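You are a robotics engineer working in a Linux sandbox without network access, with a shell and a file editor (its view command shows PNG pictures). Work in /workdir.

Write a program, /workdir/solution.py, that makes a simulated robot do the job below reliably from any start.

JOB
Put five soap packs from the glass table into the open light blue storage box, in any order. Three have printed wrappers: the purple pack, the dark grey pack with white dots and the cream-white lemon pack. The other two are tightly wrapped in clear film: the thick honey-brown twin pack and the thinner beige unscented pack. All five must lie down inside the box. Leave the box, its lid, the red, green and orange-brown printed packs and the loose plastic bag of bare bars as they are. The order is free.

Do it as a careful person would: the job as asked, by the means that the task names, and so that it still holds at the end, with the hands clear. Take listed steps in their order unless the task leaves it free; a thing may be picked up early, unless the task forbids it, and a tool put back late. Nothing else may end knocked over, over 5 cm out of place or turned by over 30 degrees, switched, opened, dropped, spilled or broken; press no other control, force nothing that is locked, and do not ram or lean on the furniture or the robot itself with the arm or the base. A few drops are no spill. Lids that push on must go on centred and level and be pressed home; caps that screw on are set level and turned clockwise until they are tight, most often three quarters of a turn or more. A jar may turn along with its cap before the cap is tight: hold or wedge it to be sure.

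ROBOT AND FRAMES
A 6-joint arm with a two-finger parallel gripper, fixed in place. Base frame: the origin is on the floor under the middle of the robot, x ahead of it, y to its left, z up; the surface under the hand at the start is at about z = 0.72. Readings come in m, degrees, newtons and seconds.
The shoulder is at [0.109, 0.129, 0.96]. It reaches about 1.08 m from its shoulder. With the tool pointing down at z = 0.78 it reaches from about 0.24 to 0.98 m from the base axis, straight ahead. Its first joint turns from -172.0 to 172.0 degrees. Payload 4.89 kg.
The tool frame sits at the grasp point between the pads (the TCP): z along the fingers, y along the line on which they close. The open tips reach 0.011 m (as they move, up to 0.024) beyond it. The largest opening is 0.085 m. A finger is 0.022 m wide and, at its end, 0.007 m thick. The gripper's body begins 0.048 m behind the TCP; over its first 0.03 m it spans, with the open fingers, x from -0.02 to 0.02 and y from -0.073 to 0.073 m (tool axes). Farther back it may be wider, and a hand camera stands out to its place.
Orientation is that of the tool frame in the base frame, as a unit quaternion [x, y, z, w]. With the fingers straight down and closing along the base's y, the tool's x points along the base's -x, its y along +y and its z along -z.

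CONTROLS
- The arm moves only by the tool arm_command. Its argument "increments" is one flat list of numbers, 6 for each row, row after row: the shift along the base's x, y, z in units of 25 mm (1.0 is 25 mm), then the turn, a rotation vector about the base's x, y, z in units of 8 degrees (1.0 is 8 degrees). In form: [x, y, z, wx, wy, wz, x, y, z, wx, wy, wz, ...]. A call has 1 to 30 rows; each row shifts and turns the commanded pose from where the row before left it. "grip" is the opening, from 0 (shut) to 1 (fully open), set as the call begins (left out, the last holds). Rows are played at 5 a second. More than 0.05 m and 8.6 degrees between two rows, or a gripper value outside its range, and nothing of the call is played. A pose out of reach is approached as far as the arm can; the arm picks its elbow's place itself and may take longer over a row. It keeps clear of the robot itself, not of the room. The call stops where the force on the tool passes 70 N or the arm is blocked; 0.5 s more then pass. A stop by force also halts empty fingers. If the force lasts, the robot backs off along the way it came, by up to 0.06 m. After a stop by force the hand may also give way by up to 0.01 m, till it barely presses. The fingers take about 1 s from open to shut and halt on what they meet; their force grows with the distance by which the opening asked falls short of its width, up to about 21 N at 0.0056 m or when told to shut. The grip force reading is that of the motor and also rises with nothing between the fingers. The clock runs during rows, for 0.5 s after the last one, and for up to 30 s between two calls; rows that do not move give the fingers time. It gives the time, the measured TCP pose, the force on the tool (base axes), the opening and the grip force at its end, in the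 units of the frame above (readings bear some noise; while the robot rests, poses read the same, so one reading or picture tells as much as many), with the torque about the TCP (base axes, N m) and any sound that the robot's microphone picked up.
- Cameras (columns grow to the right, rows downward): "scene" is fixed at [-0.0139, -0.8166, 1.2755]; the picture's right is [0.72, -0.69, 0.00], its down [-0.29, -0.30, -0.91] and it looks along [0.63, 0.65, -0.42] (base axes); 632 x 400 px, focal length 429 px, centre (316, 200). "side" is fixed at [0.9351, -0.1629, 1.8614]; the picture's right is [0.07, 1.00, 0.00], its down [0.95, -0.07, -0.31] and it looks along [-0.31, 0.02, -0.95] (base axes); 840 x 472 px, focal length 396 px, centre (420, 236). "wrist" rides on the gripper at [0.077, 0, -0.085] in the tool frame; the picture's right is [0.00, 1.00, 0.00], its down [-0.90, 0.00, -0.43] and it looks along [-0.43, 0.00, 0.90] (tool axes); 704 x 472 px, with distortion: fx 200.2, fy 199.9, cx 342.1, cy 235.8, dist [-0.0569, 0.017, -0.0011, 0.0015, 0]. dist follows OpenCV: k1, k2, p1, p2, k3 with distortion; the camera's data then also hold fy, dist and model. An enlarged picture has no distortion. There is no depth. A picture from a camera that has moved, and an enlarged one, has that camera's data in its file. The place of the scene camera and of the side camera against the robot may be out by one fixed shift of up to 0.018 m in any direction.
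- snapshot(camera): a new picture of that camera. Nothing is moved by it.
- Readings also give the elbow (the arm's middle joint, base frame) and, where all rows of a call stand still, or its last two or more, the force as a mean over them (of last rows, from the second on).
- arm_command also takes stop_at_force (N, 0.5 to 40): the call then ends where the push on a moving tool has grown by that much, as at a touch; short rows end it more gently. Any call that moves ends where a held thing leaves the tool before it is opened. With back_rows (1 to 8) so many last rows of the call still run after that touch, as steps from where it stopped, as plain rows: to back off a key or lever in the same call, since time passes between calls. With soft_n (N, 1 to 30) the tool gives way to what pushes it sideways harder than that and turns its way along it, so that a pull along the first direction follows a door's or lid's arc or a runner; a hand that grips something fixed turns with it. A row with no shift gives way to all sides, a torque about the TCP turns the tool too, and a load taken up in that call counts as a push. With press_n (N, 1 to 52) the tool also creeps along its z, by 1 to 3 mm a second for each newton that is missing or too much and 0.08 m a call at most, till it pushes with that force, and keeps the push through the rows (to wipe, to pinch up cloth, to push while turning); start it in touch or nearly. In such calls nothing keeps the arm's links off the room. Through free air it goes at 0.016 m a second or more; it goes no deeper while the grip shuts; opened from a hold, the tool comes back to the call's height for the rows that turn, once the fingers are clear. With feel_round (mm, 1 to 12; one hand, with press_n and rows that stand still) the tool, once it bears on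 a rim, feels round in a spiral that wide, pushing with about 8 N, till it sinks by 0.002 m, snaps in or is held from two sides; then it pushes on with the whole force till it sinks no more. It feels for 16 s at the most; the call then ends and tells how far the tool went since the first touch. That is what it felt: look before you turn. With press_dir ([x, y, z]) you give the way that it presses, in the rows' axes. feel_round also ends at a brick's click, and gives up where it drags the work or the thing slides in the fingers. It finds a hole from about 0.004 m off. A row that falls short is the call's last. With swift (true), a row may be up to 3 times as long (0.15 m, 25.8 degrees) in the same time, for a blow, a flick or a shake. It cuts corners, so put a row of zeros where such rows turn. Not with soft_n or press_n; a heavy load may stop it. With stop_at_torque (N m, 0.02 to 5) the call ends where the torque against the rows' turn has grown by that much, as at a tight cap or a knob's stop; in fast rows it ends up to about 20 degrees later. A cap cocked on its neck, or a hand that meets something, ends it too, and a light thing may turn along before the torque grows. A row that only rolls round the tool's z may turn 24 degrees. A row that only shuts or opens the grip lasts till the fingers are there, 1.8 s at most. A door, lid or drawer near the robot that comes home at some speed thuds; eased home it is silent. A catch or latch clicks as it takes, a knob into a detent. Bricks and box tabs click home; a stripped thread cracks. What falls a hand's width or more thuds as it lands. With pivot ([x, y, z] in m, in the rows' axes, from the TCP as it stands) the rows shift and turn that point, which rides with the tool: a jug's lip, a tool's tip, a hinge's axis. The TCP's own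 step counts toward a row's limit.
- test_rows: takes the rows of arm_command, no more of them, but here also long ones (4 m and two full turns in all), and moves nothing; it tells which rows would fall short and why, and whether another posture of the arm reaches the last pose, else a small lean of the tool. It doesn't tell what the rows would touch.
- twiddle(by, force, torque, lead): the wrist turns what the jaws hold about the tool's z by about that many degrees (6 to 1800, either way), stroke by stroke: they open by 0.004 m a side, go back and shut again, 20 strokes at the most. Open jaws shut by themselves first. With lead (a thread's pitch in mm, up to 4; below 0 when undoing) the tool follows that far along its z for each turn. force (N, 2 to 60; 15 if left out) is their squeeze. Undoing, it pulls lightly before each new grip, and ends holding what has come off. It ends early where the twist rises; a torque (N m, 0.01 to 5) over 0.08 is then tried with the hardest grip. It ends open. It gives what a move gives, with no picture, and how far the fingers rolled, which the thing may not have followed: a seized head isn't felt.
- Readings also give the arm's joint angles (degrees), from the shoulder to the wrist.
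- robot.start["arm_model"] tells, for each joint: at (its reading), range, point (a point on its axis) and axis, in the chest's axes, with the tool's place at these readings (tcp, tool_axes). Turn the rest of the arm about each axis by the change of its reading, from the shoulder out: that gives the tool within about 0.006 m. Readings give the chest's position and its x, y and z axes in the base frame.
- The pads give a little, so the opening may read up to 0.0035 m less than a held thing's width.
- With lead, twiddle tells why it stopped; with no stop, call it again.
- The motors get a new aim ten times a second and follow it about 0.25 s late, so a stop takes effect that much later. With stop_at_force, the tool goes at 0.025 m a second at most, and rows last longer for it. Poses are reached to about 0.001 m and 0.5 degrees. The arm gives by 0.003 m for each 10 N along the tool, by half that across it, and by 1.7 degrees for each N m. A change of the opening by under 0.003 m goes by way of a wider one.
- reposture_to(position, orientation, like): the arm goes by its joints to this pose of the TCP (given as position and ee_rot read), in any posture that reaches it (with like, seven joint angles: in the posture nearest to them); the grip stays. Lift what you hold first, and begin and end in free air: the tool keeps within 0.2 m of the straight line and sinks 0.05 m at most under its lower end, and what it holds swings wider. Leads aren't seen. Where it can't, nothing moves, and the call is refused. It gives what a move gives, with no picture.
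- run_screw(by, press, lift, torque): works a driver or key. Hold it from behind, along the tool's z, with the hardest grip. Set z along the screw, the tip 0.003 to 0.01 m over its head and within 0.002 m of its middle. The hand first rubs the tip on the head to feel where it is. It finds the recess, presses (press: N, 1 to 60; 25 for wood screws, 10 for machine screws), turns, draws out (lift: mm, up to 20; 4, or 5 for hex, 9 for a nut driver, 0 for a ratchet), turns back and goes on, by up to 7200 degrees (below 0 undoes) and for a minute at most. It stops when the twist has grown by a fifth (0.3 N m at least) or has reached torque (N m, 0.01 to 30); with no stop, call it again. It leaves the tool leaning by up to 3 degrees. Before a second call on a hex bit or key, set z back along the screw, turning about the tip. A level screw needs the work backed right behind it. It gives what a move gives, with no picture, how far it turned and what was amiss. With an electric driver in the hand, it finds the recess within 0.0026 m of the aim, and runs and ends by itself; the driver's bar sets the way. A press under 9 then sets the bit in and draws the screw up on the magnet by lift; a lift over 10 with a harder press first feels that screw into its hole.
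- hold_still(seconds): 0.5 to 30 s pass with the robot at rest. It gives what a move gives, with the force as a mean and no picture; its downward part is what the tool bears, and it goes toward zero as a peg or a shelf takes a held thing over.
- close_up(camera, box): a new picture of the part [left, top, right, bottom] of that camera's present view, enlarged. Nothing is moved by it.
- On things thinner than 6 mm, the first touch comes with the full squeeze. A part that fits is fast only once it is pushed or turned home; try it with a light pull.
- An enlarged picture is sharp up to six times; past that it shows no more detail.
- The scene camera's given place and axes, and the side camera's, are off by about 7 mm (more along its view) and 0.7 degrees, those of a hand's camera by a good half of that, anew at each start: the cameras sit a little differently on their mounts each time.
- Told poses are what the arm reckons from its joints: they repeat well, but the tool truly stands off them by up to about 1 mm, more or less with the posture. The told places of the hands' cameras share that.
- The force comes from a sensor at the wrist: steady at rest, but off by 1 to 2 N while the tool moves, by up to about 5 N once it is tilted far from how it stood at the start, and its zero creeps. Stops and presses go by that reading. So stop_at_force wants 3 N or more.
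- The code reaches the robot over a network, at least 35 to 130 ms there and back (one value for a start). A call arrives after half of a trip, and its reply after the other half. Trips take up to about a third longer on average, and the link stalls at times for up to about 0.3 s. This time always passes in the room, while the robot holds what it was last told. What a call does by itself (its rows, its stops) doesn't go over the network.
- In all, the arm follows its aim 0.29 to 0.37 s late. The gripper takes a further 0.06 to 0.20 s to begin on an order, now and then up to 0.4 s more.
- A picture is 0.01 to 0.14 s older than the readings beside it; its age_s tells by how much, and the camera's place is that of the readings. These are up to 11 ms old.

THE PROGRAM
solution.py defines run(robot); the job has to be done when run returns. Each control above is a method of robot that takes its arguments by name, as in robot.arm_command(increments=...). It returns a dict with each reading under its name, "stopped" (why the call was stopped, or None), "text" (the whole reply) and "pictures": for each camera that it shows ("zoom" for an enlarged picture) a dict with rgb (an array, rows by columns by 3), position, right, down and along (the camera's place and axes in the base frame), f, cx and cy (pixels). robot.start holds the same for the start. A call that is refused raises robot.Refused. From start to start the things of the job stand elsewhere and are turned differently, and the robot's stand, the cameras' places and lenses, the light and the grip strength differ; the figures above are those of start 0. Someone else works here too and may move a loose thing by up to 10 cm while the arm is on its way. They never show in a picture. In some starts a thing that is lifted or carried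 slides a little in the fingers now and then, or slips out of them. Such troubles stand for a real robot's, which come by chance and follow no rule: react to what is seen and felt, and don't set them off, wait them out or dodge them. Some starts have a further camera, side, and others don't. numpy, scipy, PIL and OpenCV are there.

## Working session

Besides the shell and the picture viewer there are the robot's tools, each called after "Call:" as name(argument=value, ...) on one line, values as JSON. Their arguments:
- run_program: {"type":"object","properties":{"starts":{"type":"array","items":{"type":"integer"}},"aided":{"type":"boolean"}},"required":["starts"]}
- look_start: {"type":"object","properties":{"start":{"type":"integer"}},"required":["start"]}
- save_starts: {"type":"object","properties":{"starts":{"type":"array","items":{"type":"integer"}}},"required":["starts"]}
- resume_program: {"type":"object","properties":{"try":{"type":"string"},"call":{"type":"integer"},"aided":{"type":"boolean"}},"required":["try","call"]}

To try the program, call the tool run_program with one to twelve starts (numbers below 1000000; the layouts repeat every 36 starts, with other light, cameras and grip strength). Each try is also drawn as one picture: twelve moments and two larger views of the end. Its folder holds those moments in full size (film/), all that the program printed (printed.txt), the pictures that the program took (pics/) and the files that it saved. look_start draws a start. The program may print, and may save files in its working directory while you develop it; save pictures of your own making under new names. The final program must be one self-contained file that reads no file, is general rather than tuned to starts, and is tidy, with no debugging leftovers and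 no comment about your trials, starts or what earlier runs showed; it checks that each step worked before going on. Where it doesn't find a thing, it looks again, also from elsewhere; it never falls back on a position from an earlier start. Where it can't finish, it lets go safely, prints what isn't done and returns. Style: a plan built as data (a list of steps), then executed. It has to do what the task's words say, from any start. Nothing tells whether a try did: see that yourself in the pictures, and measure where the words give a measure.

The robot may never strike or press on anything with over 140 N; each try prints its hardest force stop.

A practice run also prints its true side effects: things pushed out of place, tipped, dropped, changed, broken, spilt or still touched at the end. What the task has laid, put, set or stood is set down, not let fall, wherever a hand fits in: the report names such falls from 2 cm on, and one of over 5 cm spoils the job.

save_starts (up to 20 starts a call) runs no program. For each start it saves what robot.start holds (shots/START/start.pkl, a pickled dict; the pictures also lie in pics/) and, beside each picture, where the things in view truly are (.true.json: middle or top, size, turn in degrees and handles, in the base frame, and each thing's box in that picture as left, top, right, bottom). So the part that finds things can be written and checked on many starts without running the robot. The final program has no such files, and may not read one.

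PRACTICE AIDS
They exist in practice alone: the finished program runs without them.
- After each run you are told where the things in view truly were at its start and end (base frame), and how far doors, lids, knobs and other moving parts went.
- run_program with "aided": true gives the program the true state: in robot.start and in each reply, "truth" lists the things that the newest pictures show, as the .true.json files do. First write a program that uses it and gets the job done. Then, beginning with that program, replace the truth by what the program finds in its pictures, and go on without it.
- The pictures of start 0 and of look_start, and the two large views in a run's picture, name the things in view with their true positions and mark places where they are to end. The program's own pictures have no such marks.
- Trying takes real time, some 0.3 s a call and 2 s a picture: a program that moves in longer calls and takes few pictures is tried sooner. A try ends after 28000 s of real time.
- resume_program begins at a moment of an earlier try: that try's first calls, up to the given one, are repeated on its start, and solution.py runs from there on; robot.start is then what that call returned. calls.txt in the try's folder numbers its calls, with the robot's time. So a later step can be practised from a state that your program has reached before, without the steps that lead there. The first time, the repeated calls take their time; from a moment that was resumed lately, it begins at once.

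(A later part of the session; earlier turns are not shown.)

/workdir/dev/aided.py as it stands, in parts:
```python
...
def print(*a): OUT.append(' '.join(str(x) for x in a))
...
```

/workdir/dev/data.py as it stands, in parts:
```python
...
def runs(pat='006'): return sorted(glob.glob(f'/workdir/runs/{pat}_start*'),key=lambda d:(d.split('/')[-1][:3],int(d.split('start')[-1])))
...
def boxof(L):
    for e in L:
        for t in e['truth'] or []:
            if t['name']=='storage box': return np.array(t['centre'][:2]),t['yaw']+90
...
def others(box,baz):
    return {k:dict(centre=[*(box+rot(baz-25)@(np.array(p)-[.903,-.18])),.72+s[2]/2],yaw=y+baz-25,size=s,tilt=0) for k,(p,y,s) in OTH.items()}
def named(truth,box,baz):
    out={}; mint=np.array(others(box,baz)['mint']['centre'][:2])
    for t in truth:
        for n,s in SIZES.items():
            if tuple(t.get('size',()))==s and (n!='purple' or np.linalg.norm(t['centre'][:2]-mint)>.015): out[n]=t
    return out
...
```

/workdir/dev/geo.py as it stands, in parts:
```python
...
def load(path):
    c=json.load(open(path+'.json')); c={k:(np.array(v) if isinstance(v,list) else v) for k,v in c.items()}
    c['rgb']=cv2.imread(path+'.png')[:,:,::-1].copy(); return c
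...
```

View /workdir/dev/a.png

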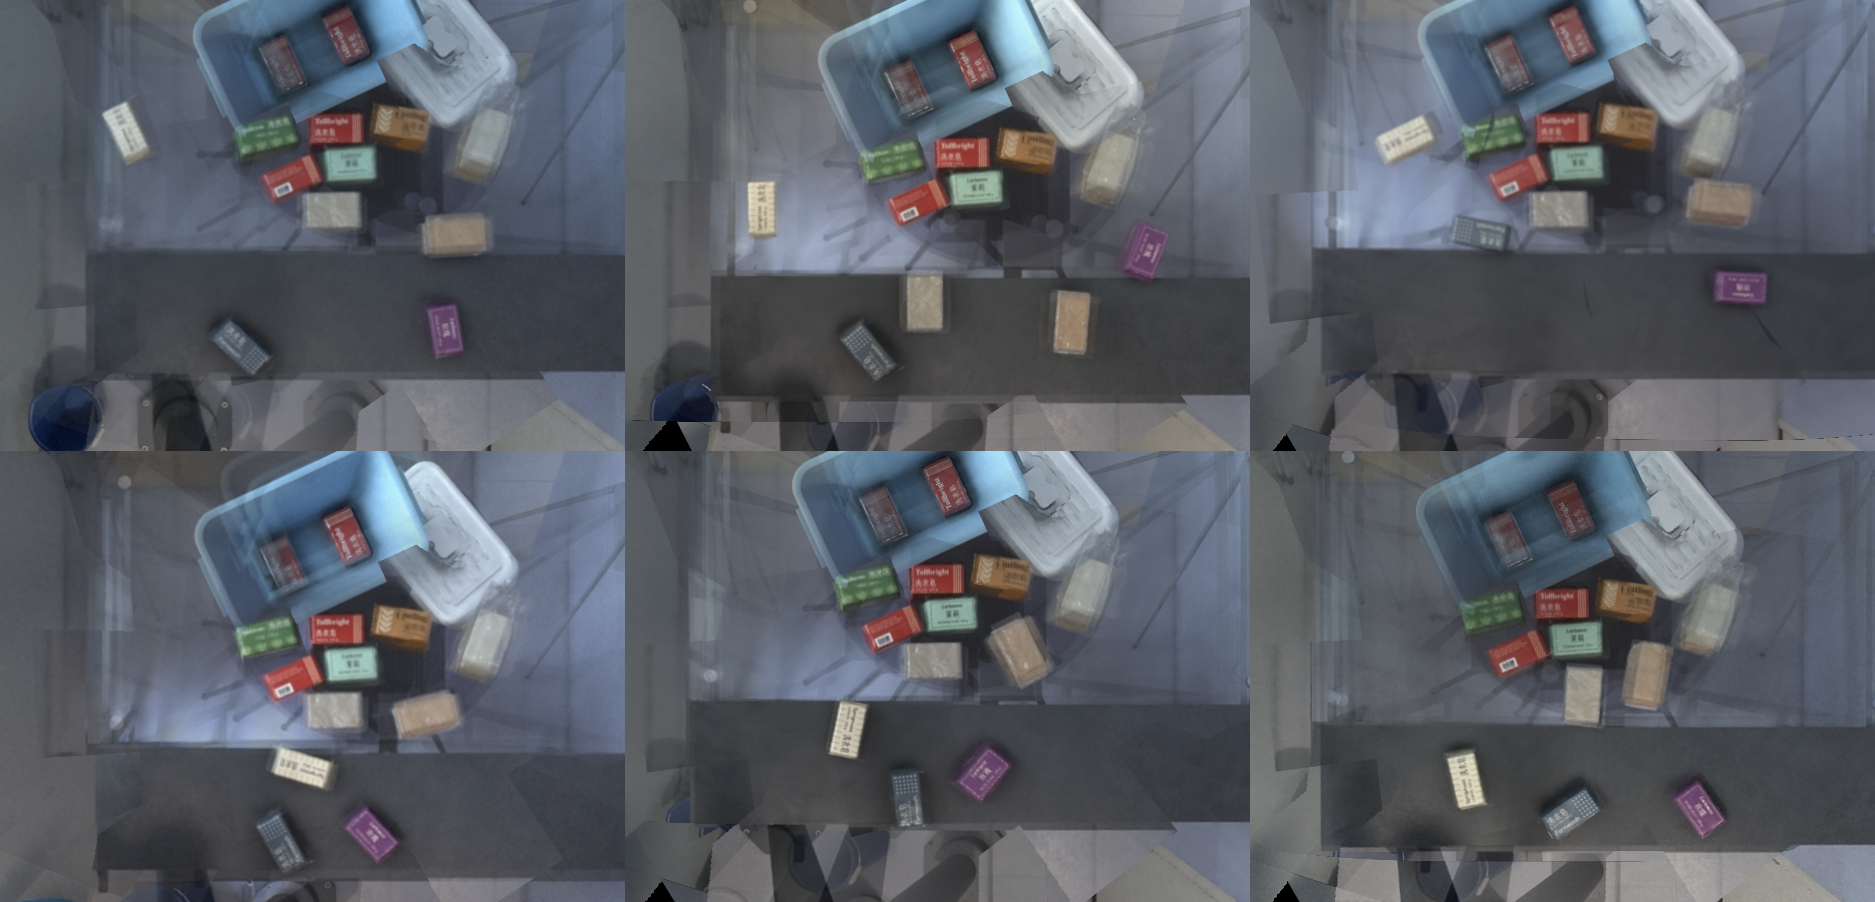

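```bash
cd /workdir/dev; cat > vis.py <<'E'
import cv2, numpy as np
from collections import namedtuple
from scipy import ndimage
from scipy.spatial.transform import Rotation
TABLE,RIM,FLOOR=.72,.87,.723
def turn(az,pitch=0.,roll=0.): return Rotation.from_euler('ZXY',[az,roll,-pitch],degrees=True).as_matrix()
def wrap(a,period=360.): return (a+period/2)%period-period/2
def up(h): return np.array([0,0,h])

HAND_OUTLINE=np.array([(-2.4,1.2),(-1.,.35),(-.66,.27),(-.5,.05),(-.25,.05),(-.27,.52),(.27,.52),(.25,.05),(.5,.05),(.66,.27),(1.,.35),(2.4,1.2),(1.6,1.6),(-1.6,1.6)])

def shades(rgb):
    r,g,b=np.moveaxis(np.log(np.float32(rgb)+4),-1,0)
    return np.stack([r-g,b-g,(r+g+b)/3],-1)

class View:
    def __init__(s,picture,mount=np.zeros(6)):
        s.picture=picture; s.rgb=np.float32(picture['rgb']); s.remount(mount)
        clear=np.full(s.rgb.shape[:2],255,np.uint8)
        clear[[0,-1]]=clear[:,[0,-1]]=0
        cv2.fillPoly(clear,[np.int32(s.lens(*HAND_OUTLINE.T))],0)
        s.clear=np.minimum(cv2.distanceTransform(clear,cv2.DIST_L2,3)/8,1)
    def remount(s,mount):
        p=s.picture; axes=np.c_[p['right'],p['down'],p['along']]
        s.eye=p['position']+axes@mount[:3]; s.axes=axes@Rotation.from_rotvec(mount[3:]).as_matrix()
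    def lens(s,x,y):
        p=s.picture; k1,k2,p1,p2,k3=p['dist']; r=x*x+y*y; g=1+r*(k1+r*(k2+r*k3))
        return np.stack([p['cx']-.5+p['f']*(x*g+2*p1*x*y+p2*(r+2*x*x)),p['cy']-.5+p['fy']*(y*g+p1*(r+2*y*y)+2*p2*x*y)],-1)
    def pixels(s,points):
        x,y,z=np.moveaxis((points-s.eye)@s.axes,-1,0)
        z=np.maximum(z,.35*np.hypot(x,y)+1e-6)
        return np.float32(s.lens(x/z,y/z))
    def rays(s,uv):
        p=s.picture; K=np.array([[p['f'],0,p['cx']-.5],[0,p['fy'],p['cy']-.5],[0,0,1]])
        n=cv2.undistortPointsIter(np.float64(uv)[:,None],K,np.array(p['dist'],float),None,None,(3,20,1e-6))[:,0]
        r=np.c_[n,np.ones(len(n))]; return r/np.linalg.norm(r,axis=1,keepdims=True)
    def sample(s,points,image=None):
        uv=s.pixels(points)
        return (cv2.remap(s.rgb if image is None else image,uv,None,cv2.INTER_LINEAR),cv2.remap(s.clear,uv,None,cv2.INTER_LINEAR))

def climb(score,start,spread,rounds=14,crowd=200):
    rng=np.random.default_rng(0); mean=np.array(start,float); cov=np.diag(np.square(spread,dtype=float)); best=mean
    for _ in range(rounds):
        tries=np.vstack([best,mean,rng.multivariate_normal(mean,cov,crowd,method='eigh')])
        values=score(tries); elite=tries[np.argsort(-values)[:crowd//8]]
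        step=elite-mean; cov=.35*cov+.65*step.T@step/len(step); mean,best=elite.mean(0),elite[0]
    return best,values.max()

# ---- box
Box=namedtuple('Box','xy az')
def blueness(view):
    c=shades(cv2.GaussianBlur(view.rgb,(0,0),.7))
    return np.clip((-.11-c[...,0])/.1,0,1)*np.clip((c[...,1]+.02)/.06,0,1)*np.clip((.36-c[...,1])/.06,0,1)*np.clip((c[...,2]-np.median(c[:240,:,2])+.3)/.3,0,1)
def rim_outline():
    half,r=np.array([.095,.145]),.04
    a=np.radians(np.arange(7.5,90,15)); n=np.c_[np.cos(a),np.sin(a)]
    side=np.linspace(.005,half[1]-r,12)
    P=np.vstack([half-r+r*n,np.c_[np.full(12,half[0]),side]]); N=np.vstack([n,np.tile([1,0],(12,1))])
    signs=np.array([(1,1),(1,-1),(-1,1),(-1,-1)])[:,None]
    return (P*signs).reshape(-1,2),(N*signs).reshape(-1,2)
def on_box(boxes,xy,z):
    a=np.radians(boxes[:,2:]); x,y=xy.T
    return np.stack(np.broadcast_arrays(boxes[:,:1]+np.cos(a)*x-np.sin(a)*y,boxes[:,1:2]+np.sin(a)*x+np.cos(a)*y,z),-1)
def fit_box(views,guess,reach,zr=RIM-.004):
    P,N=rim_outline(); blues=[blueness(v) for v in views]
    def score(boxes,bands):
        total=0
        for v,blue in zip(views,blues):
            for band in bands:
                (inner,a),(outer,b)=(v.sample(on_box(boxes,P+side*band*N,zr),blue) for side in (-1,1))
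                total=total+((inner-outer)*a*b).mean(1)
        return total/len(views)/len(bands)
    x=np.r_[guess.xy,guess.az]
    if reach>.02:
        g=np.arange(-reach,reach+.001,.02)
        grid=x+np.stack(np.meshgrid(g,g,np.arange(-90,90,10)),-1).reshape(-1,3)
        x=grid[np.argmax(score(grid,(.008,.025)))]
    x,_=climb(lambda b:score(b,(.004,.012,.025)),x,(.012,.012,6),6,100)
    x,value=climb(lambda b:score(b,(.001,.0025,.005)),x,(.003,.003,1.5),8,100)
    bearing=np.degrees(np.arctan2(x[1],x[0]))
    return Box(x[:2],bearing+wrap(x[2]-bearing,180)),value
def spot_box(view):
    count,labels,stats,centres=cv2.connectedComponentsWithStats(np.uint8(blueness(view)>.5))
    if count<2: return None
    k=1+np.argmax(stats[1:,4]); ray=view.axes@view.rays(centres[[k]])[0]
    return Box((view.eye+ray*(RIM-.05-view.eye[2])/ray[2])[:2],0.)
E
cat > tbox.py <<'E'
from vis import *; from data import *; import time
C=pickle.load(open('cal.pkl','rb'))
for d in runs():
    L=log(d); box,baz=boxof(L); t=time.time()
    err=lambda b,v:'(%5.1f %5.1f %4.1f | %.2f)'%(*(rot(-baz)@(b.xy-box)*1000),b.az-baz,v)
    v=View(L[1]['pic']); g=spot_box(v); b,val=fit_box([v],g,.14); out=[np.round((g.xy-box)*1000),err(b,val)]
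    b,val=fit_box([View(L[2]['pic'])],b,0); out.append(err(b,val))
    b,val=fit_box([View(L[2]['pic'],C[d])],b,0); out.append(err(b,val))
    for e in L:
        if e['tag'] in('over twin','over beige','after beige'): out.append(err(*fit_box([View(e['pic'],C[d])],b,0)))
    print(*out,'%.1fs'%(time.time()-t))
E
python tbox.py
```

```text
[ 21. -18.] (-21.5   9.2  9.7 | 0.29) ( -2.1  -1.4 -0.0 | 0.61) (  1.6  -0.5 -0.1 | 0.56) (  0.9  -0.4 -0.1 | 0.46) (  1.5  -0.4 -0.2 | 0.58) (  0.6  -1.6 -0.2 | 0.47) 0.3s
[ 35. -12.] (  3.7  -0.1  0.6 | 0.49) (  2.3  -2.0  0.1 | 0.58) (  0.9  -2.5 -0.2 | 0.58) (  0.2  -2.9  0.2 | 0.44) (  1.0  -2.7 -0.2 | 0.58) (  0.3  -3.5 -0.1 | 0.46) 0.3s
[ 40. -15.] ( -1.2  10.5  0.4 | 0.51) ( -2.3   5.9  0.4 | 0.43) (  1.2  -3.3 -0.1 | 0.58) ( -0.3  -3.6  0.1 | 0.46) (  1.1  -2.8 -0.2 | 0.57) (  0.2  -3.9 -0.1 | 0.49) 0.2s
[ 24. -17.] ( -6.1   4.2 -0.3 | 0.65) ( -1.8  -3.3 -0.6 | 0.59) (  1.3  -2.7 -0.1 | 0.59) ( -0.1  -2.7  0.0 | 0.43) (  1.0  -3.0 -0.0 | 0.59) (  0.3  -2.8 -0.0 | 0.48) 0.2s
[ 24. -18.] (-29.1  10.4 14.7 | 0.27) ( -0.8  -2.0 -0.2 | 0.64) (  1.7  -2.3 -0.1 | 0.55) (  0.7  -2.2  0.2 | 0.46) (  1.4  -2.7  0.1 | 0.57) (  0.8  -4.2 -0.1 | 0.48) 0.2s
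[ 32. -14.] (-13.1   8.4  7.8 | 0.30) (  0.5   4.0 -0.3 | 0.65) (  2.1   3.1 -0.1 | 0.59) (  0.5  -2.3 -0.1 | 0.44) (  1.7   3.1 -0.3 | 0.57) (  0.8   3.5 -0.1 | 0.44) 0.2s
[ 34. -22.] (  1.3 -14.3 -0.0 | 0.35) (  6.1  -6.5 -0.0 | 0.40) ( -0.5  -3.9 -0.3 | 0.56) ( -2.5  -3.6  1.4 | 0.40) ( -0.5  -3.8  0.3 | 0.52) ( -1.2  -3.6  0.0 | 0.45) 0.2s
[ 34. -29.] (-17.9 -23.3  9.2 | 0.25) (  8.5 -10.5 -0.8 | 0.41) (  3.7  -3.8 -0.2 | 0.49) (  2.0  -3.8  0.1 | 0.43) (  3.2  -3.6 -0.1 | 0.49) (  2.0  -5.5 -0.1 | 0.45) 0.2s
[ 46. -30.] (  0.5   2.5 -0.3 | 0.57) (  2.9   0.4 -0.4 | 0.55) (  1.2  -2.4 -0.1 | 0.54) ( -0.4  -5.4  0.1 | 0.39) (  0.8  -3.7  0.0 | 0.52) ( -0.5  -6.7 -0.2 | 0.42) 0.2s
[ 37. -20.] ( -3.0   9.1 -0.3 | 0.55) (  1.7   3.0 -0.3 | 0.61) (  0.9  -1.4 -0.2 | 0.61) (  0.4  -2.7  0.0 | 0.45) (  0.8  -1.6 -0.3 | 0.58) (  0.4  -2.8 -0.0 | 0.49) 0.2s
[ 49. -27.] (  1.7  11.9  1.5 | 0.34) (  1.2   6.2 -0.0 | 0.33) ( -0.3  -1.1 -0.2 | 0.42) ( -0.8  -1.9  0.0 | 0.32) ( -0.4  -1.0 -0.2 | 0.41) ( -0.5  -1.2  0.0 | 0.38) 0.2s
[ 47. -42.] ( -1.2 -24.8  3.5 | 0.33) (  7.0 -11.3  0.2 | 0.41) (  2.5  -2.8 -0.1 | 0.54) (  0.6  -3.4  0.0 | 0.44) (  1.7  -3.4 -0.0 | 0.55) (  0.6  -4.5 -0.1 | 0.45) 0.2s
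```

```bash
cd /workdir/dev; cat > tbox2.py <<'E'
from vis import *; from data import *; import time
C=pickle.load(open('cal.pkl','rb')); ims=[]
P,N=rim_outline()
for d in [runs()[i] for i in (0,4,7,10)]:
    L=log(d); box,baz=boxof(L); v=View(L[2]['pic'],C[d])
    X,Y=np.meshgrid(np.arange(.12,-.12,-.0006),np.arange(.18,-.18,-.0006),indexing='ij')
    pts=on_box(np.array([[*box,baz]]),np.c_[X.ravel(),Y.ravel()],RIM-.004).reshape(*X.shape,3)
    a=np.uint8(v.sample(pts)[0][:,:,::-1]).copy(); b=np.uint8(np.dstack([v.sample(pts,blueness(v))[0]]*3)*255)
    for im in (a,b):
        for p in P: cv2.circle(im,(int((.18-p[1])/.0006),int((.12-p[0])/.0006)),1,(0,0,255),-1)
    v=View(L[1]['pic']); c=np.uint8(np.dstack([blueness(v)]*3)*255)[:400,100:700]
    ims.append(np.hstack([a,b,c]))
cv2.imwrite('a.png',np.vstack(ims))
E
python tbox2.py
```

```text
(no output)
```

View /workdir/dev/a.png

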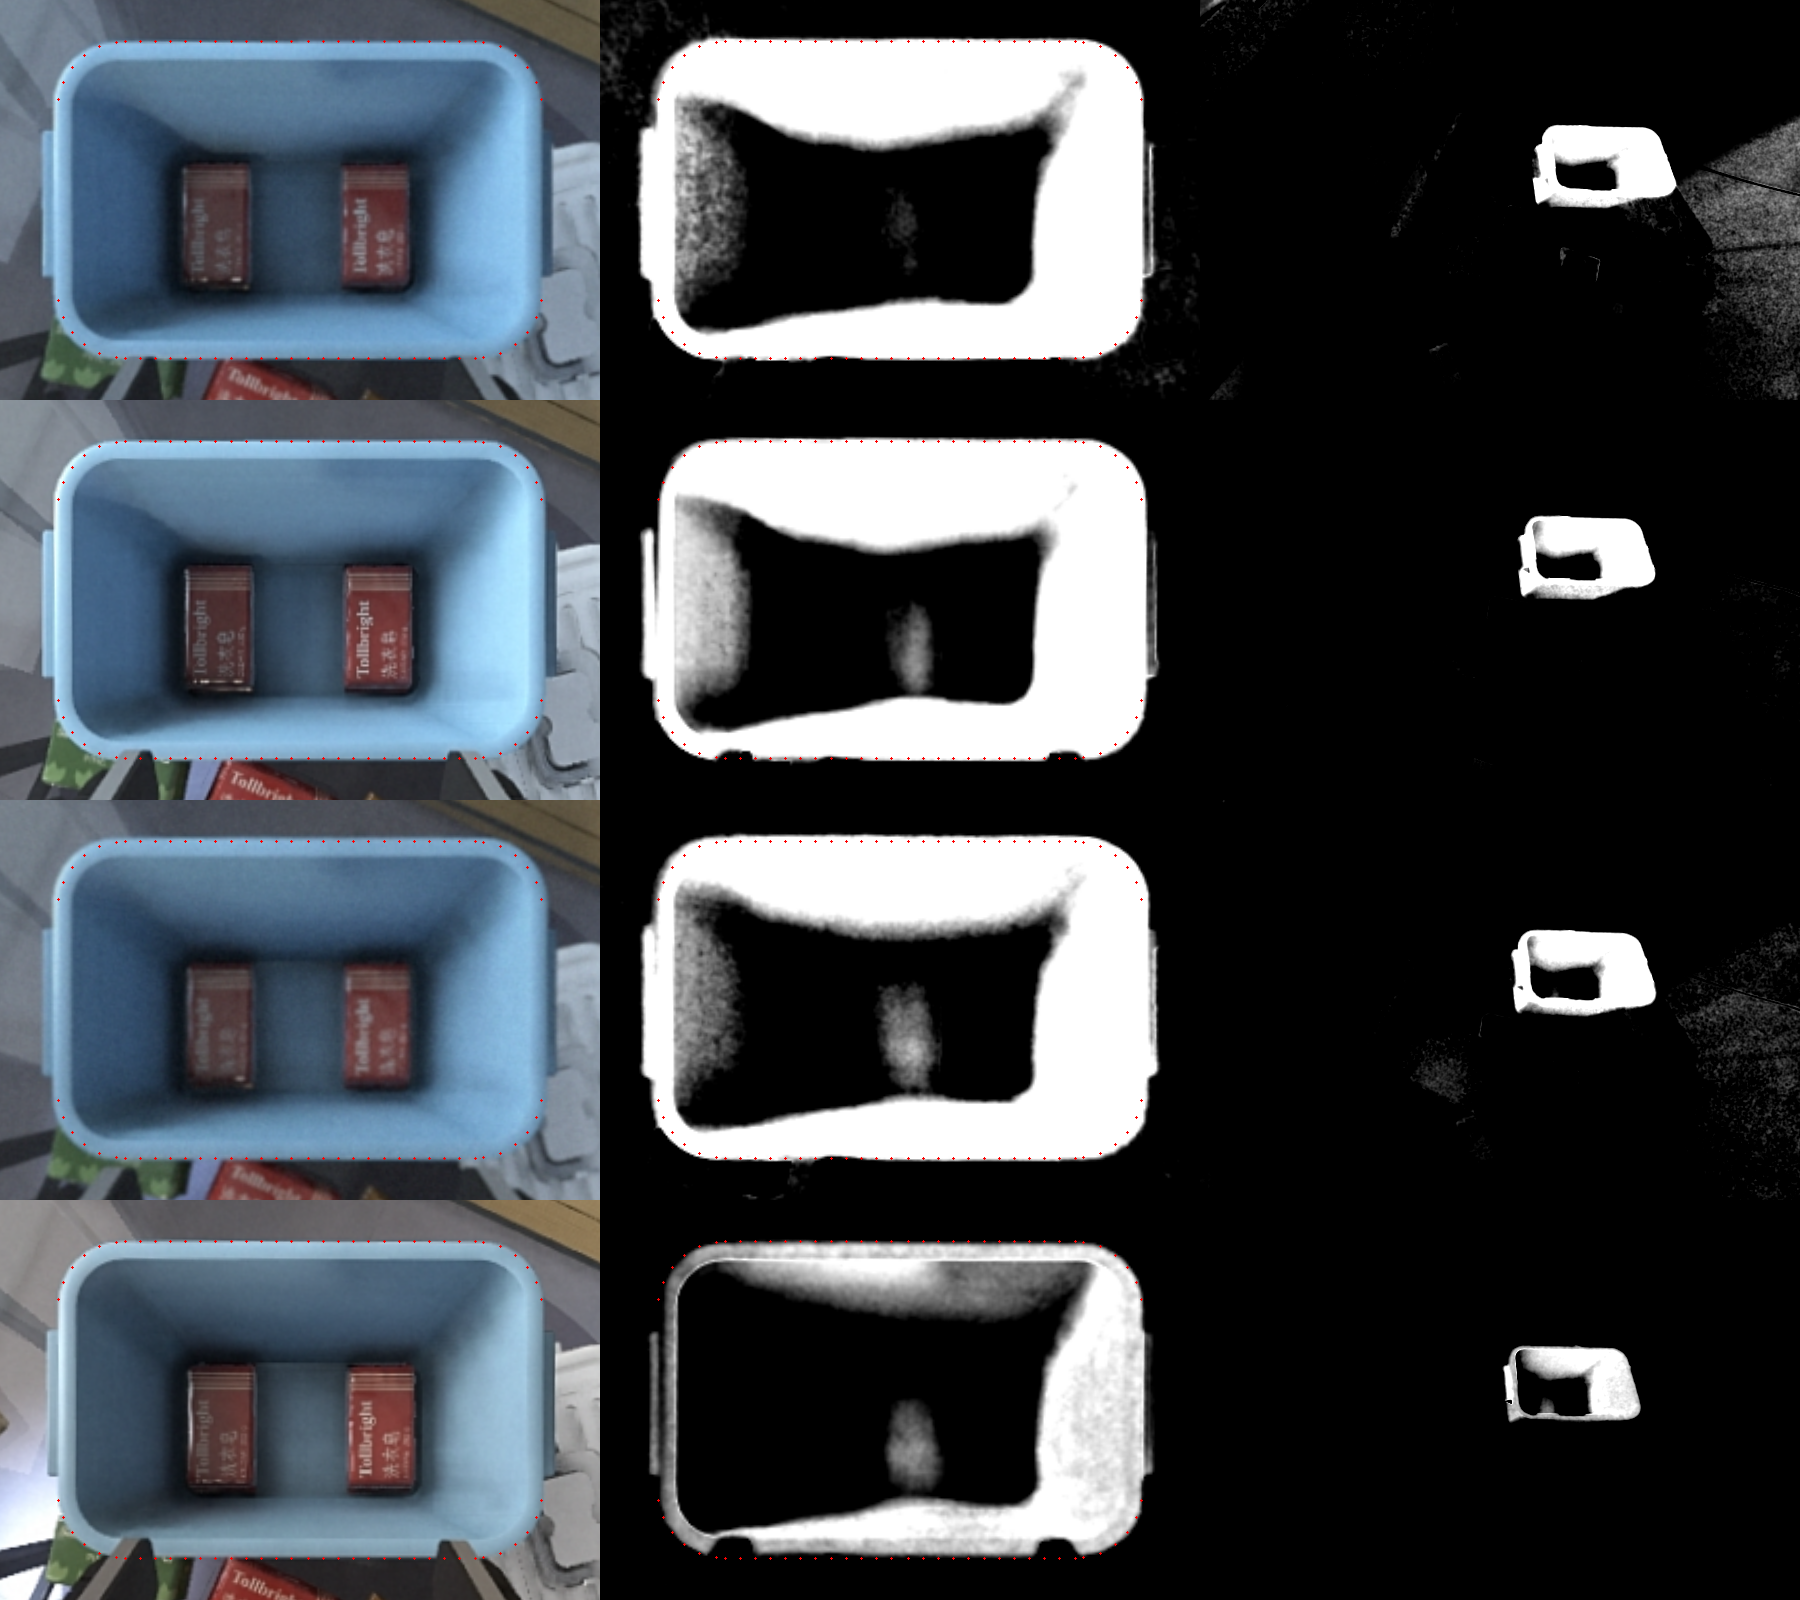

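```bash
cd /workdir/dev; python - <<'E'
s=open('vis.py').read()
s=s[:s.index('# ---- box')]+'''# ---- box
Box=namedtuple('Box','xy az')
def rim_outline():
    half,r=np.array([.095,.145]),.04
    a=np.radians(np.arange(7.5,90,15)); n=np.c_[np.cos(a),np.sin(a)]
    side=np.linspace(.005,half[1]-r,10)
    P=np.vstack([half-r+r*n,np.c_[np.full(10,half[0]),side]]); N=np.vstack([n,np.tile([1,0],(10,1))])
    signs=np.array([(1,1),(1,-1),(-1,1),(-1,-1)])[:,None]
    return (P*signs).reshape(-1,2),(N*signs).reshape(-1,2)
def on_box(boxes,xy):
    a=np.radians(boxes[:,2:3]); x,y=xy.T
    return np.stack(np.broadcast_arrays(boxes[:,:1]+np.cos(a)*x-np.sin(a)*y,boxes[:,1:2]+np.sin(a)*x+np.cos(a)*y,boxes[:,3:]),-1)
def fit_box(view,guess,reach=0):
    P,N=rim_outline(); c=shades(cv2.GaussianBlur(view.rgb,(0,0),.6)); blue=c@np.float32([-4,1,1])
    def score(boxes,bands,inner=0.):
        total=0
        for band in bands:
            for image,inset,weight in ((blue,0,1-inner),(c[...,2],.011,-inner)):
                if weight:
                    (a,wa),(b,wb)=(view.sample(on_box(boxes,P+(side*band-inset)*N),image) for side in (-1,1))
                    total=total+weight*(np.tanh((a-b)/(.3 if inset else 1))*wa*wb).mean(1)
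        return total/len(bands)-.01*((boxes[:,3]-RIM)/.01)**2
    x=np.r_[guess.xy,guess.az,RIM]
    if reach:
        g=np.arange(-reach,reach+.001,.015)
        grid=x+np.stack(np.meshgrid(g,g,np.arange(-90,90,7.5),0),-1).reshape(-1,4)
        x=grid[np.argmax(score(grid,(.006,.014,.025)))]
    x,_=climb(lambda b:score(b,(.004,.008,.014)),x,(.01,.01,4,.002),6,120)
    x,value=climb(lambda b:score(b,(.0015,.004),.4),x,(.003,.003,1.5,.004),10,120)
    bearing=np.degrees(np.arctan2(x[1],x[0]))
    return Box(x[:2],bearing+wrap(x[2]-bearing,180)),value,x[3]
def spot_box(view):
    c=shades(cv2.GaussianBlur(view.rgb,(0,0),1.)); c-=np.median(c[view.clear>0],0)
    count,labels,stats,centres=cv2.connectedComponentsWithStats(np.uint8((c[...,0]<-.13)&(c[...,1]>-.03)&(c[...,2]>0)))
    if count<2: return None
    k=1+np.argmax(stats[1:,4]); ray=view.axes@view.rays(centres[[k]])[0]
    print(np.sort(stats[1:,4])[::-1][:2],end='')
    return Box((view.eye+ray*(RIM-.03-view.eye[2])/ray[2])[:2],0.)
'''
open('vis.py','w').write(s)
E
cat > tbox.py <<'E'
from vis import *; from data import *; import time
C=pickle.load(open('cal.pkl','rb'))
for d in runs():
    L=log(d); box,baz=boxof(L); t=time.time()
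    err=lambda b,v,z:'(%5.1f %5.1f %4.1f z%4.1f| %.2f)'%(*(rot(-baz)@(b.xy-box)*1000),b.az-baz,(z-RIM)*1000,v)
    v=View(L[1]['pic']); g=spot_box(v); b,val,z=fit_box(v,g,.09); out=[np.round((g.xy-box)*1000),err(b,val,z)]
    b,val,z=fit_box(View(L[2]['pic']),g,0.12); out.append(err(b,val,z))
    b,val,z=fit_box(View(L[2]['pic'],C[d]),b,0); out.append(err(b,val,z))
    for e in L:
        if e['tag'] in('over twin','over beige'): out.append(err(*fit_box(View(e['pic'],C[d]),b,0)))
    print(*out,'%.1fs'%(time.time()-t))
E
python tbox.py
```

```text
[7076    1][ 11. -11.] ( -1.9   4.5  0.2 z-4.7| 0.50) ( -3.2   0.4  0.1 z-3.3| 0.52) ( -0.1   2.2 -0.1 z-1.9| 0.52) ( -0.2   1.2  0.2 z-2.2| 0.41) ( -0.4   2.2  0.0 z-2.0| 0.44) 0.4s
[6388   86][ 23. -14.] (  5.8   3.3  0.4 z-1.3| 0.55) (  2.4  -0.5  0.3 z-4.0| 0.52) ( -0.2  -0.1 -0.0 z-1.1| 0.52) ( -0.1   0.1  0.3 z-1.1| 0.41) (  0.1   0.4  0.1 z-0.8| 0.43) 0.4s
[4371][ 18. -18.] (  3.2   9.6  0.6 z-4.0| 0.49) (  0.7   5.9  0.4 z-9.2| 0.46) ( -0.1  -0.8  0.0 z-1.6| 0.47) ( -0.7  -0.8  0.1 z-1.7| 0.37) ( -0.6  -0.5  0.0 z-1.5| 0.39) 0.4s
[7268   17][10. -5.] ( -2.4   0.6 -0.5 z-6.5| 0.58) ( -1.3  -2.7 -0.5 z-6.5| 0.53) ( -0.4   0.1 -0.1 z-1.6| 0.53) ( -0.8   0.0  0.3 z-1.4| 0.42) ( -0.5   0.3  0.1 z-1.7| 0.43) 0.4s
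[6799    1][ 12. -18.] ( -0.6   1.9  0.0 z-4.3| 0.56) ( -1.1   0.2  0.0 z-3.6| 0.51) ( -0.2   1.1  0.1 z-0.5| 0.51) ( -0.2   0.6  0.3 z-1.0| 0.42) ( -0.2   1.2  0.1 z-0.3| 0.44) 0.4s
[6691 2685][19. -9.] ( -0.6   6.4 -0.1 z-1.0| 0.50) ( -0.2   4.4  0.2 z-2.9| 0.47) (  0.5   1.4  0.2 z-0.5| 0.47) ( -0.7   1.2  0.4 z 0.7| 0.35) (  0.0   1.5  0.3 z 0.5| 0.35) 0.4s
[6728    7][ 22. -12.] ( -3.6   1.6  0.1 z 8.1| 0.56) ( -0.3   1.3  0.2 z 6.9| 0.53) ( -0.8  -0.4 -0.0 z-2.4| 0.54) ( -1.5  -0.5  0.4 z-1.9| 0.40) ( -1.5   0.1  0.1 z-1.4| 0.43) 0.4s
[6913][ 22. -28.] ( -7.8   3.0 -0.7 z 8.0| 0.49) ( -3.7   2.6 -0.5 z15.0| 0.49) ( -0.0   0.8  0.1 z 1.2| 0.52) (  0.7   0.7  0.2 z 0.5| 0.41) (  0.6   0.7  0.1 z 0.7| 0.42) 0.4s
[6299 2453][ 31. -23.] (  0.3   6.5 -0.4 z 1.5| 0.56) (  1.2   3.0 -0.3 z 1.2| 0.53) ( -0.8  -0.0  0.1 z 1.8| 0.53) ( -1.1  -0.1  0.2 z 2.3| 0.39) ( -0.7  -0.1  0.1 z 2.0| 0.38) 0.4s
[4252 2706][ 12. -32.] (  2.1   7.6 -0.2 z-4.0| 0.53) (  1.0   5.0 -0.0 z-1.9| 0.50) (  0.4   0.5  0.1 z-2.4| 0.50) (  0.4  -0.6  0.1 z-2.2| 0.36) (  0.1   0.7  0.3 z-1.5| 0.39) 0.4s
[5007][ 29. -28.] (  7.7   6.4 -0.1 z-7.1| 0.58) (  6.4   3.6 -0.1 z-9.7| 0.54) (  0.7   0.3 -0.1 z-3.3| 0.54) ( -0.1   0.2 -0.0 z-2.3| 0.42) (  0.5  -0.0  0.1 z-3.3| 0.42) 0.4s
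[7748    9][ 33. -35.] ( -2.1  -1.1  0.6 z 9.8| 0.51) ( -0.4  -2.3  0.6 z 7.1| 0.51) ( -0.2   0.6 -0.1 z-0.1| 0.52) ( -0.5   0.1  0.2 z-0.2| 0.42) ( -0.3   0.5  0.1 z-0.3| 0.42) 0.4s
```

```bash
cd /workdir/dev; sed -i '/print(np.sort(stats/d' vis.py; cat >> vis.py <<'E'

def rim_shade(view,box):
    P,N=rim_outline(); rgb,w=view.sample(on_box(np.array([[*box.xy,box.az,RIM]]),P-.0055*N))
    return np.median(shades(rgb[w>.9]),0)

def level(centre,half,step,z):
    x,y=(np.arange(c-h,c+h+step/2,step) for c,h in zip(centre,np.broadcast_to(half,2)))
    return np.dstack([*np.meshgrid(x,y),np.full((len(y),len(x)),z)])

def mosaic(views,points):
    total,weight=0,1e-9
    for v in views:
        rgb,w=v.sample(points); d=points-v.eye; r=np.linalg.norm(d,axis=-1)
        w=cv2.blur(w,(5,5))*w*(d[...,2]/r)**4/r**2
        total,weight=total+w[...,None]*rgb,weight+w
    return np.float32(total/weight[...,None]),np.float32(weight)
def features(rgb,sig=1.5):
    light=shades(rgb)[...,2]
    fine=np.abs(cv2.GaussianBlur(light,(0,0),.5)-cv2.GaussianBlur(light,(0,0),1.5))
    return np.dstack([shades(cv2.GaussianBlur(rgb,(0,0),sig)),np.log(cv2.GaussianBlur(fine,(0,0),2.5)+.004)])
E
cat > tstat.py <<'E'
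from vis import *; from data import *; import time
C=pickle.load(open('cal.pkl','rb')); S={}; ims=[]
for d in runs():
    L=log(d); box,baz=boxof(L); V=[View(e['pic'],C[d]) for e in L[:7]]
    ref=np.r_[rim_shade(V[2],Box(box,baz)),0]
    T=others(box,baz)
    for e in L[:7]: T.update(named(e['truth'],box,baz))
    T['bag']=dict(centre=[*(box+rot(baz-25)@[-.20,-.345]),.75],yaw=baz-25-15,size=(.1,.055,.06))
    for k,t in T.items():
        P=level(t['centre'][:2],.1,.0025,TABLE+t['size'][2]); rgb,w=mosaic(V,P); F=features(rgb)-ref
        q=np.abs((P[...,:2]-t['centre'][:2])@rot(t['yaw'])); m=(q[...,0]<t['size'][0]/2-.016)&(q[...,1]<t['size'][1]/2-.009)
        S.setdefault(k.rstrip('12'),[]).append(np.r_[np.median(F[m],0),F[m].std(0),np.median(w[m])])
    P=level((.6,-.22),(.45,.65),.0025,.752); rgb,w=mosaic(V,P); F=features(rgb)-ref
    if len(ims)<12: ims+= [np.uint8(np.clip(128+x,0,255)) for x in ((F[...,0]-.22)*400,(F[...,1]+.12)*400,(F[...,2]+.4)*150,(F[...,3]+4)*70)]
np.set_printoptions(precision=3,suppress=True,linewidth=200)
for k,v in S.items(): v=np.array(v); print('%7s'%k,v[:,:4].mean(0),'between',v[:,:4].std(0),'within',v[:,4:8].mean(0),'w',v[:,8].min())
for k in ('lemon','beige','bag','grey'): print(k); print(np.array(S[k])[:,:4].T)
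cv2.imwrite('a.png',np.vstack([np.hstack(ims[i:i+4]) for i in range(0,12,4)]))
E
python tstat.py
```

```text
    red [ 0.837 -0.196 -0.579 -2.815] between [0.051 0.016 0.076 0.303] within [0.186 0.028 0.162 0.418] w 9.315662
  green [ 0.024 -0.401 -0.593 -2.786] between [0.016 0.015 0.07  0.117] within [0.037 0.047 0.108 0.26 ] w 5.411484
   mint [ 0.067 -0.22  -0.174 -3.092] between [0.011 0.019 0.074 0.157] within [0.004 0.003 0.066 0.446] w 8.492651
 orange [ 0.494 -0.441 -0.604 -2.85 ] between [0.017 0.028 0.075 0.157] within [0.044 0.057 0.152 0.382] w 2.149953
   twin [ 0.375 -0.276 -0.295 -3.977] between [0.017 0.023 0.11  0.16 ] within [0.009 0.013 0.027 0.374] w 3.8631241
  lemon [ 0.275 -0.224  0.069 -3.145] between [0.021 0.033 0.118 0.249] within [0.003 0.007 0.049 0.164] w 4.7522097
   grey [ 0.183 -0.075 -0.534 -2.956] between [0.022 0.024 0.17  0.194] within [0.02  0.023 0.084 0.223] w 6.3800836
  beige [ 0.284 -0.206 -0.205 -4.029] between [0.017 0.022 0.119 0.097] within [0.005 0.007 0.03  0.37 ] w 4.795573
 purple [ 0.582  0.186 -0.575 -2.84 ] between [0.013 0.037 0.133 0.168] within [0.053 0.07  0.098 0.369] w 0.69857013
    bag [ 0.236 -0.168 -0.167 -4.281] between [0.014 0.019 0.084 0.088] within [0.006 0.018 0.059 0.352] w 1.5923648
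lemon
[[ 0.268  0.28   0.251  0.294  0.297  0.292  0.23   0.298  0.279  0.277  0.25   0.287]
 [-0.203 -0.236 -0.195 -0.238 -0.249 -0.251 -0.139 -0.265 -0.221 -0.236 -0.21  -0.25 ]
 [ 0.095 -0.107  0.021 -0.002 -0.035  0.356  0.165  0.045  0.118 -0.054  0.155  0.073]
 [-3.361 -3.172 -3.407 -2.996 -2.746 -2.814 -3.623 -3.185 -3.207 -2.867 -3.071 -3.296]]
beige
[[ 0.291  0.285  0.265  0.286  0.287  0.296  0.242  0.283  0.316  0.277  0.285  0.291]
 [-0.217 -0.219 -0.173 -0.195 -0.206 -0.212 -0.149 -0.217 -0.227 -0.209 -0.218 -0.225]
 [-0.181 -0.378 -0.291 -0.215 -0.282  0.106 -0.168 -0.19  -0.083 -0.305 -0.262 -0.209]
 [-4.141 -4.078 -4.079 -3.996 -3.951 -4.048 -3.914 -4.104 -4.106 -4.052 -3.789 -4.095]]
bag
[[ 0.24   0.227  0.224  0.241  0.238  0.246  0.201  0.237  0.258  0.233  0.248  0.24 ]
 [-0.168 -0.166 -0.143 -0.166 -0.166 -0.169 -0.122 -0.181 -0.182 -0.173 -0.197 -0.18 ]
 [-0.124 -0.273 -0.208 -0.141 -0.174  0.054 -0.138 -0.103 -0.214 -0.244 -0.25  -0.191]
 [-4.262 -4.362 -4.375 -4.311 -4.275 -4.256 -4.356 -4.351 -4.296 -4.228 -4.033 -4.265]]
grey
[[ 0.198  0.175  0.161  0.203  0.209  0.214  0.135  0.177  0.196  0.162  0.181  0.187]
 [-0.09  -0.068 -0.054 -0.071 -0.095 -0.107 -0.011 -0.089 -0.074 -0.067 -0.078 -0.092]
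 [-0.553 -0.756 -0.463 -0.717 -0.65  -0.052 -0.516 -0.519 -0.452 -0.58  -0.547 -0.598]
 [-3.051 -2.846 -3.325 -2.959 -2.758 -2.862 -2.734 -3.244 -2.922 -2.827 -2.751 -3.189]]
```

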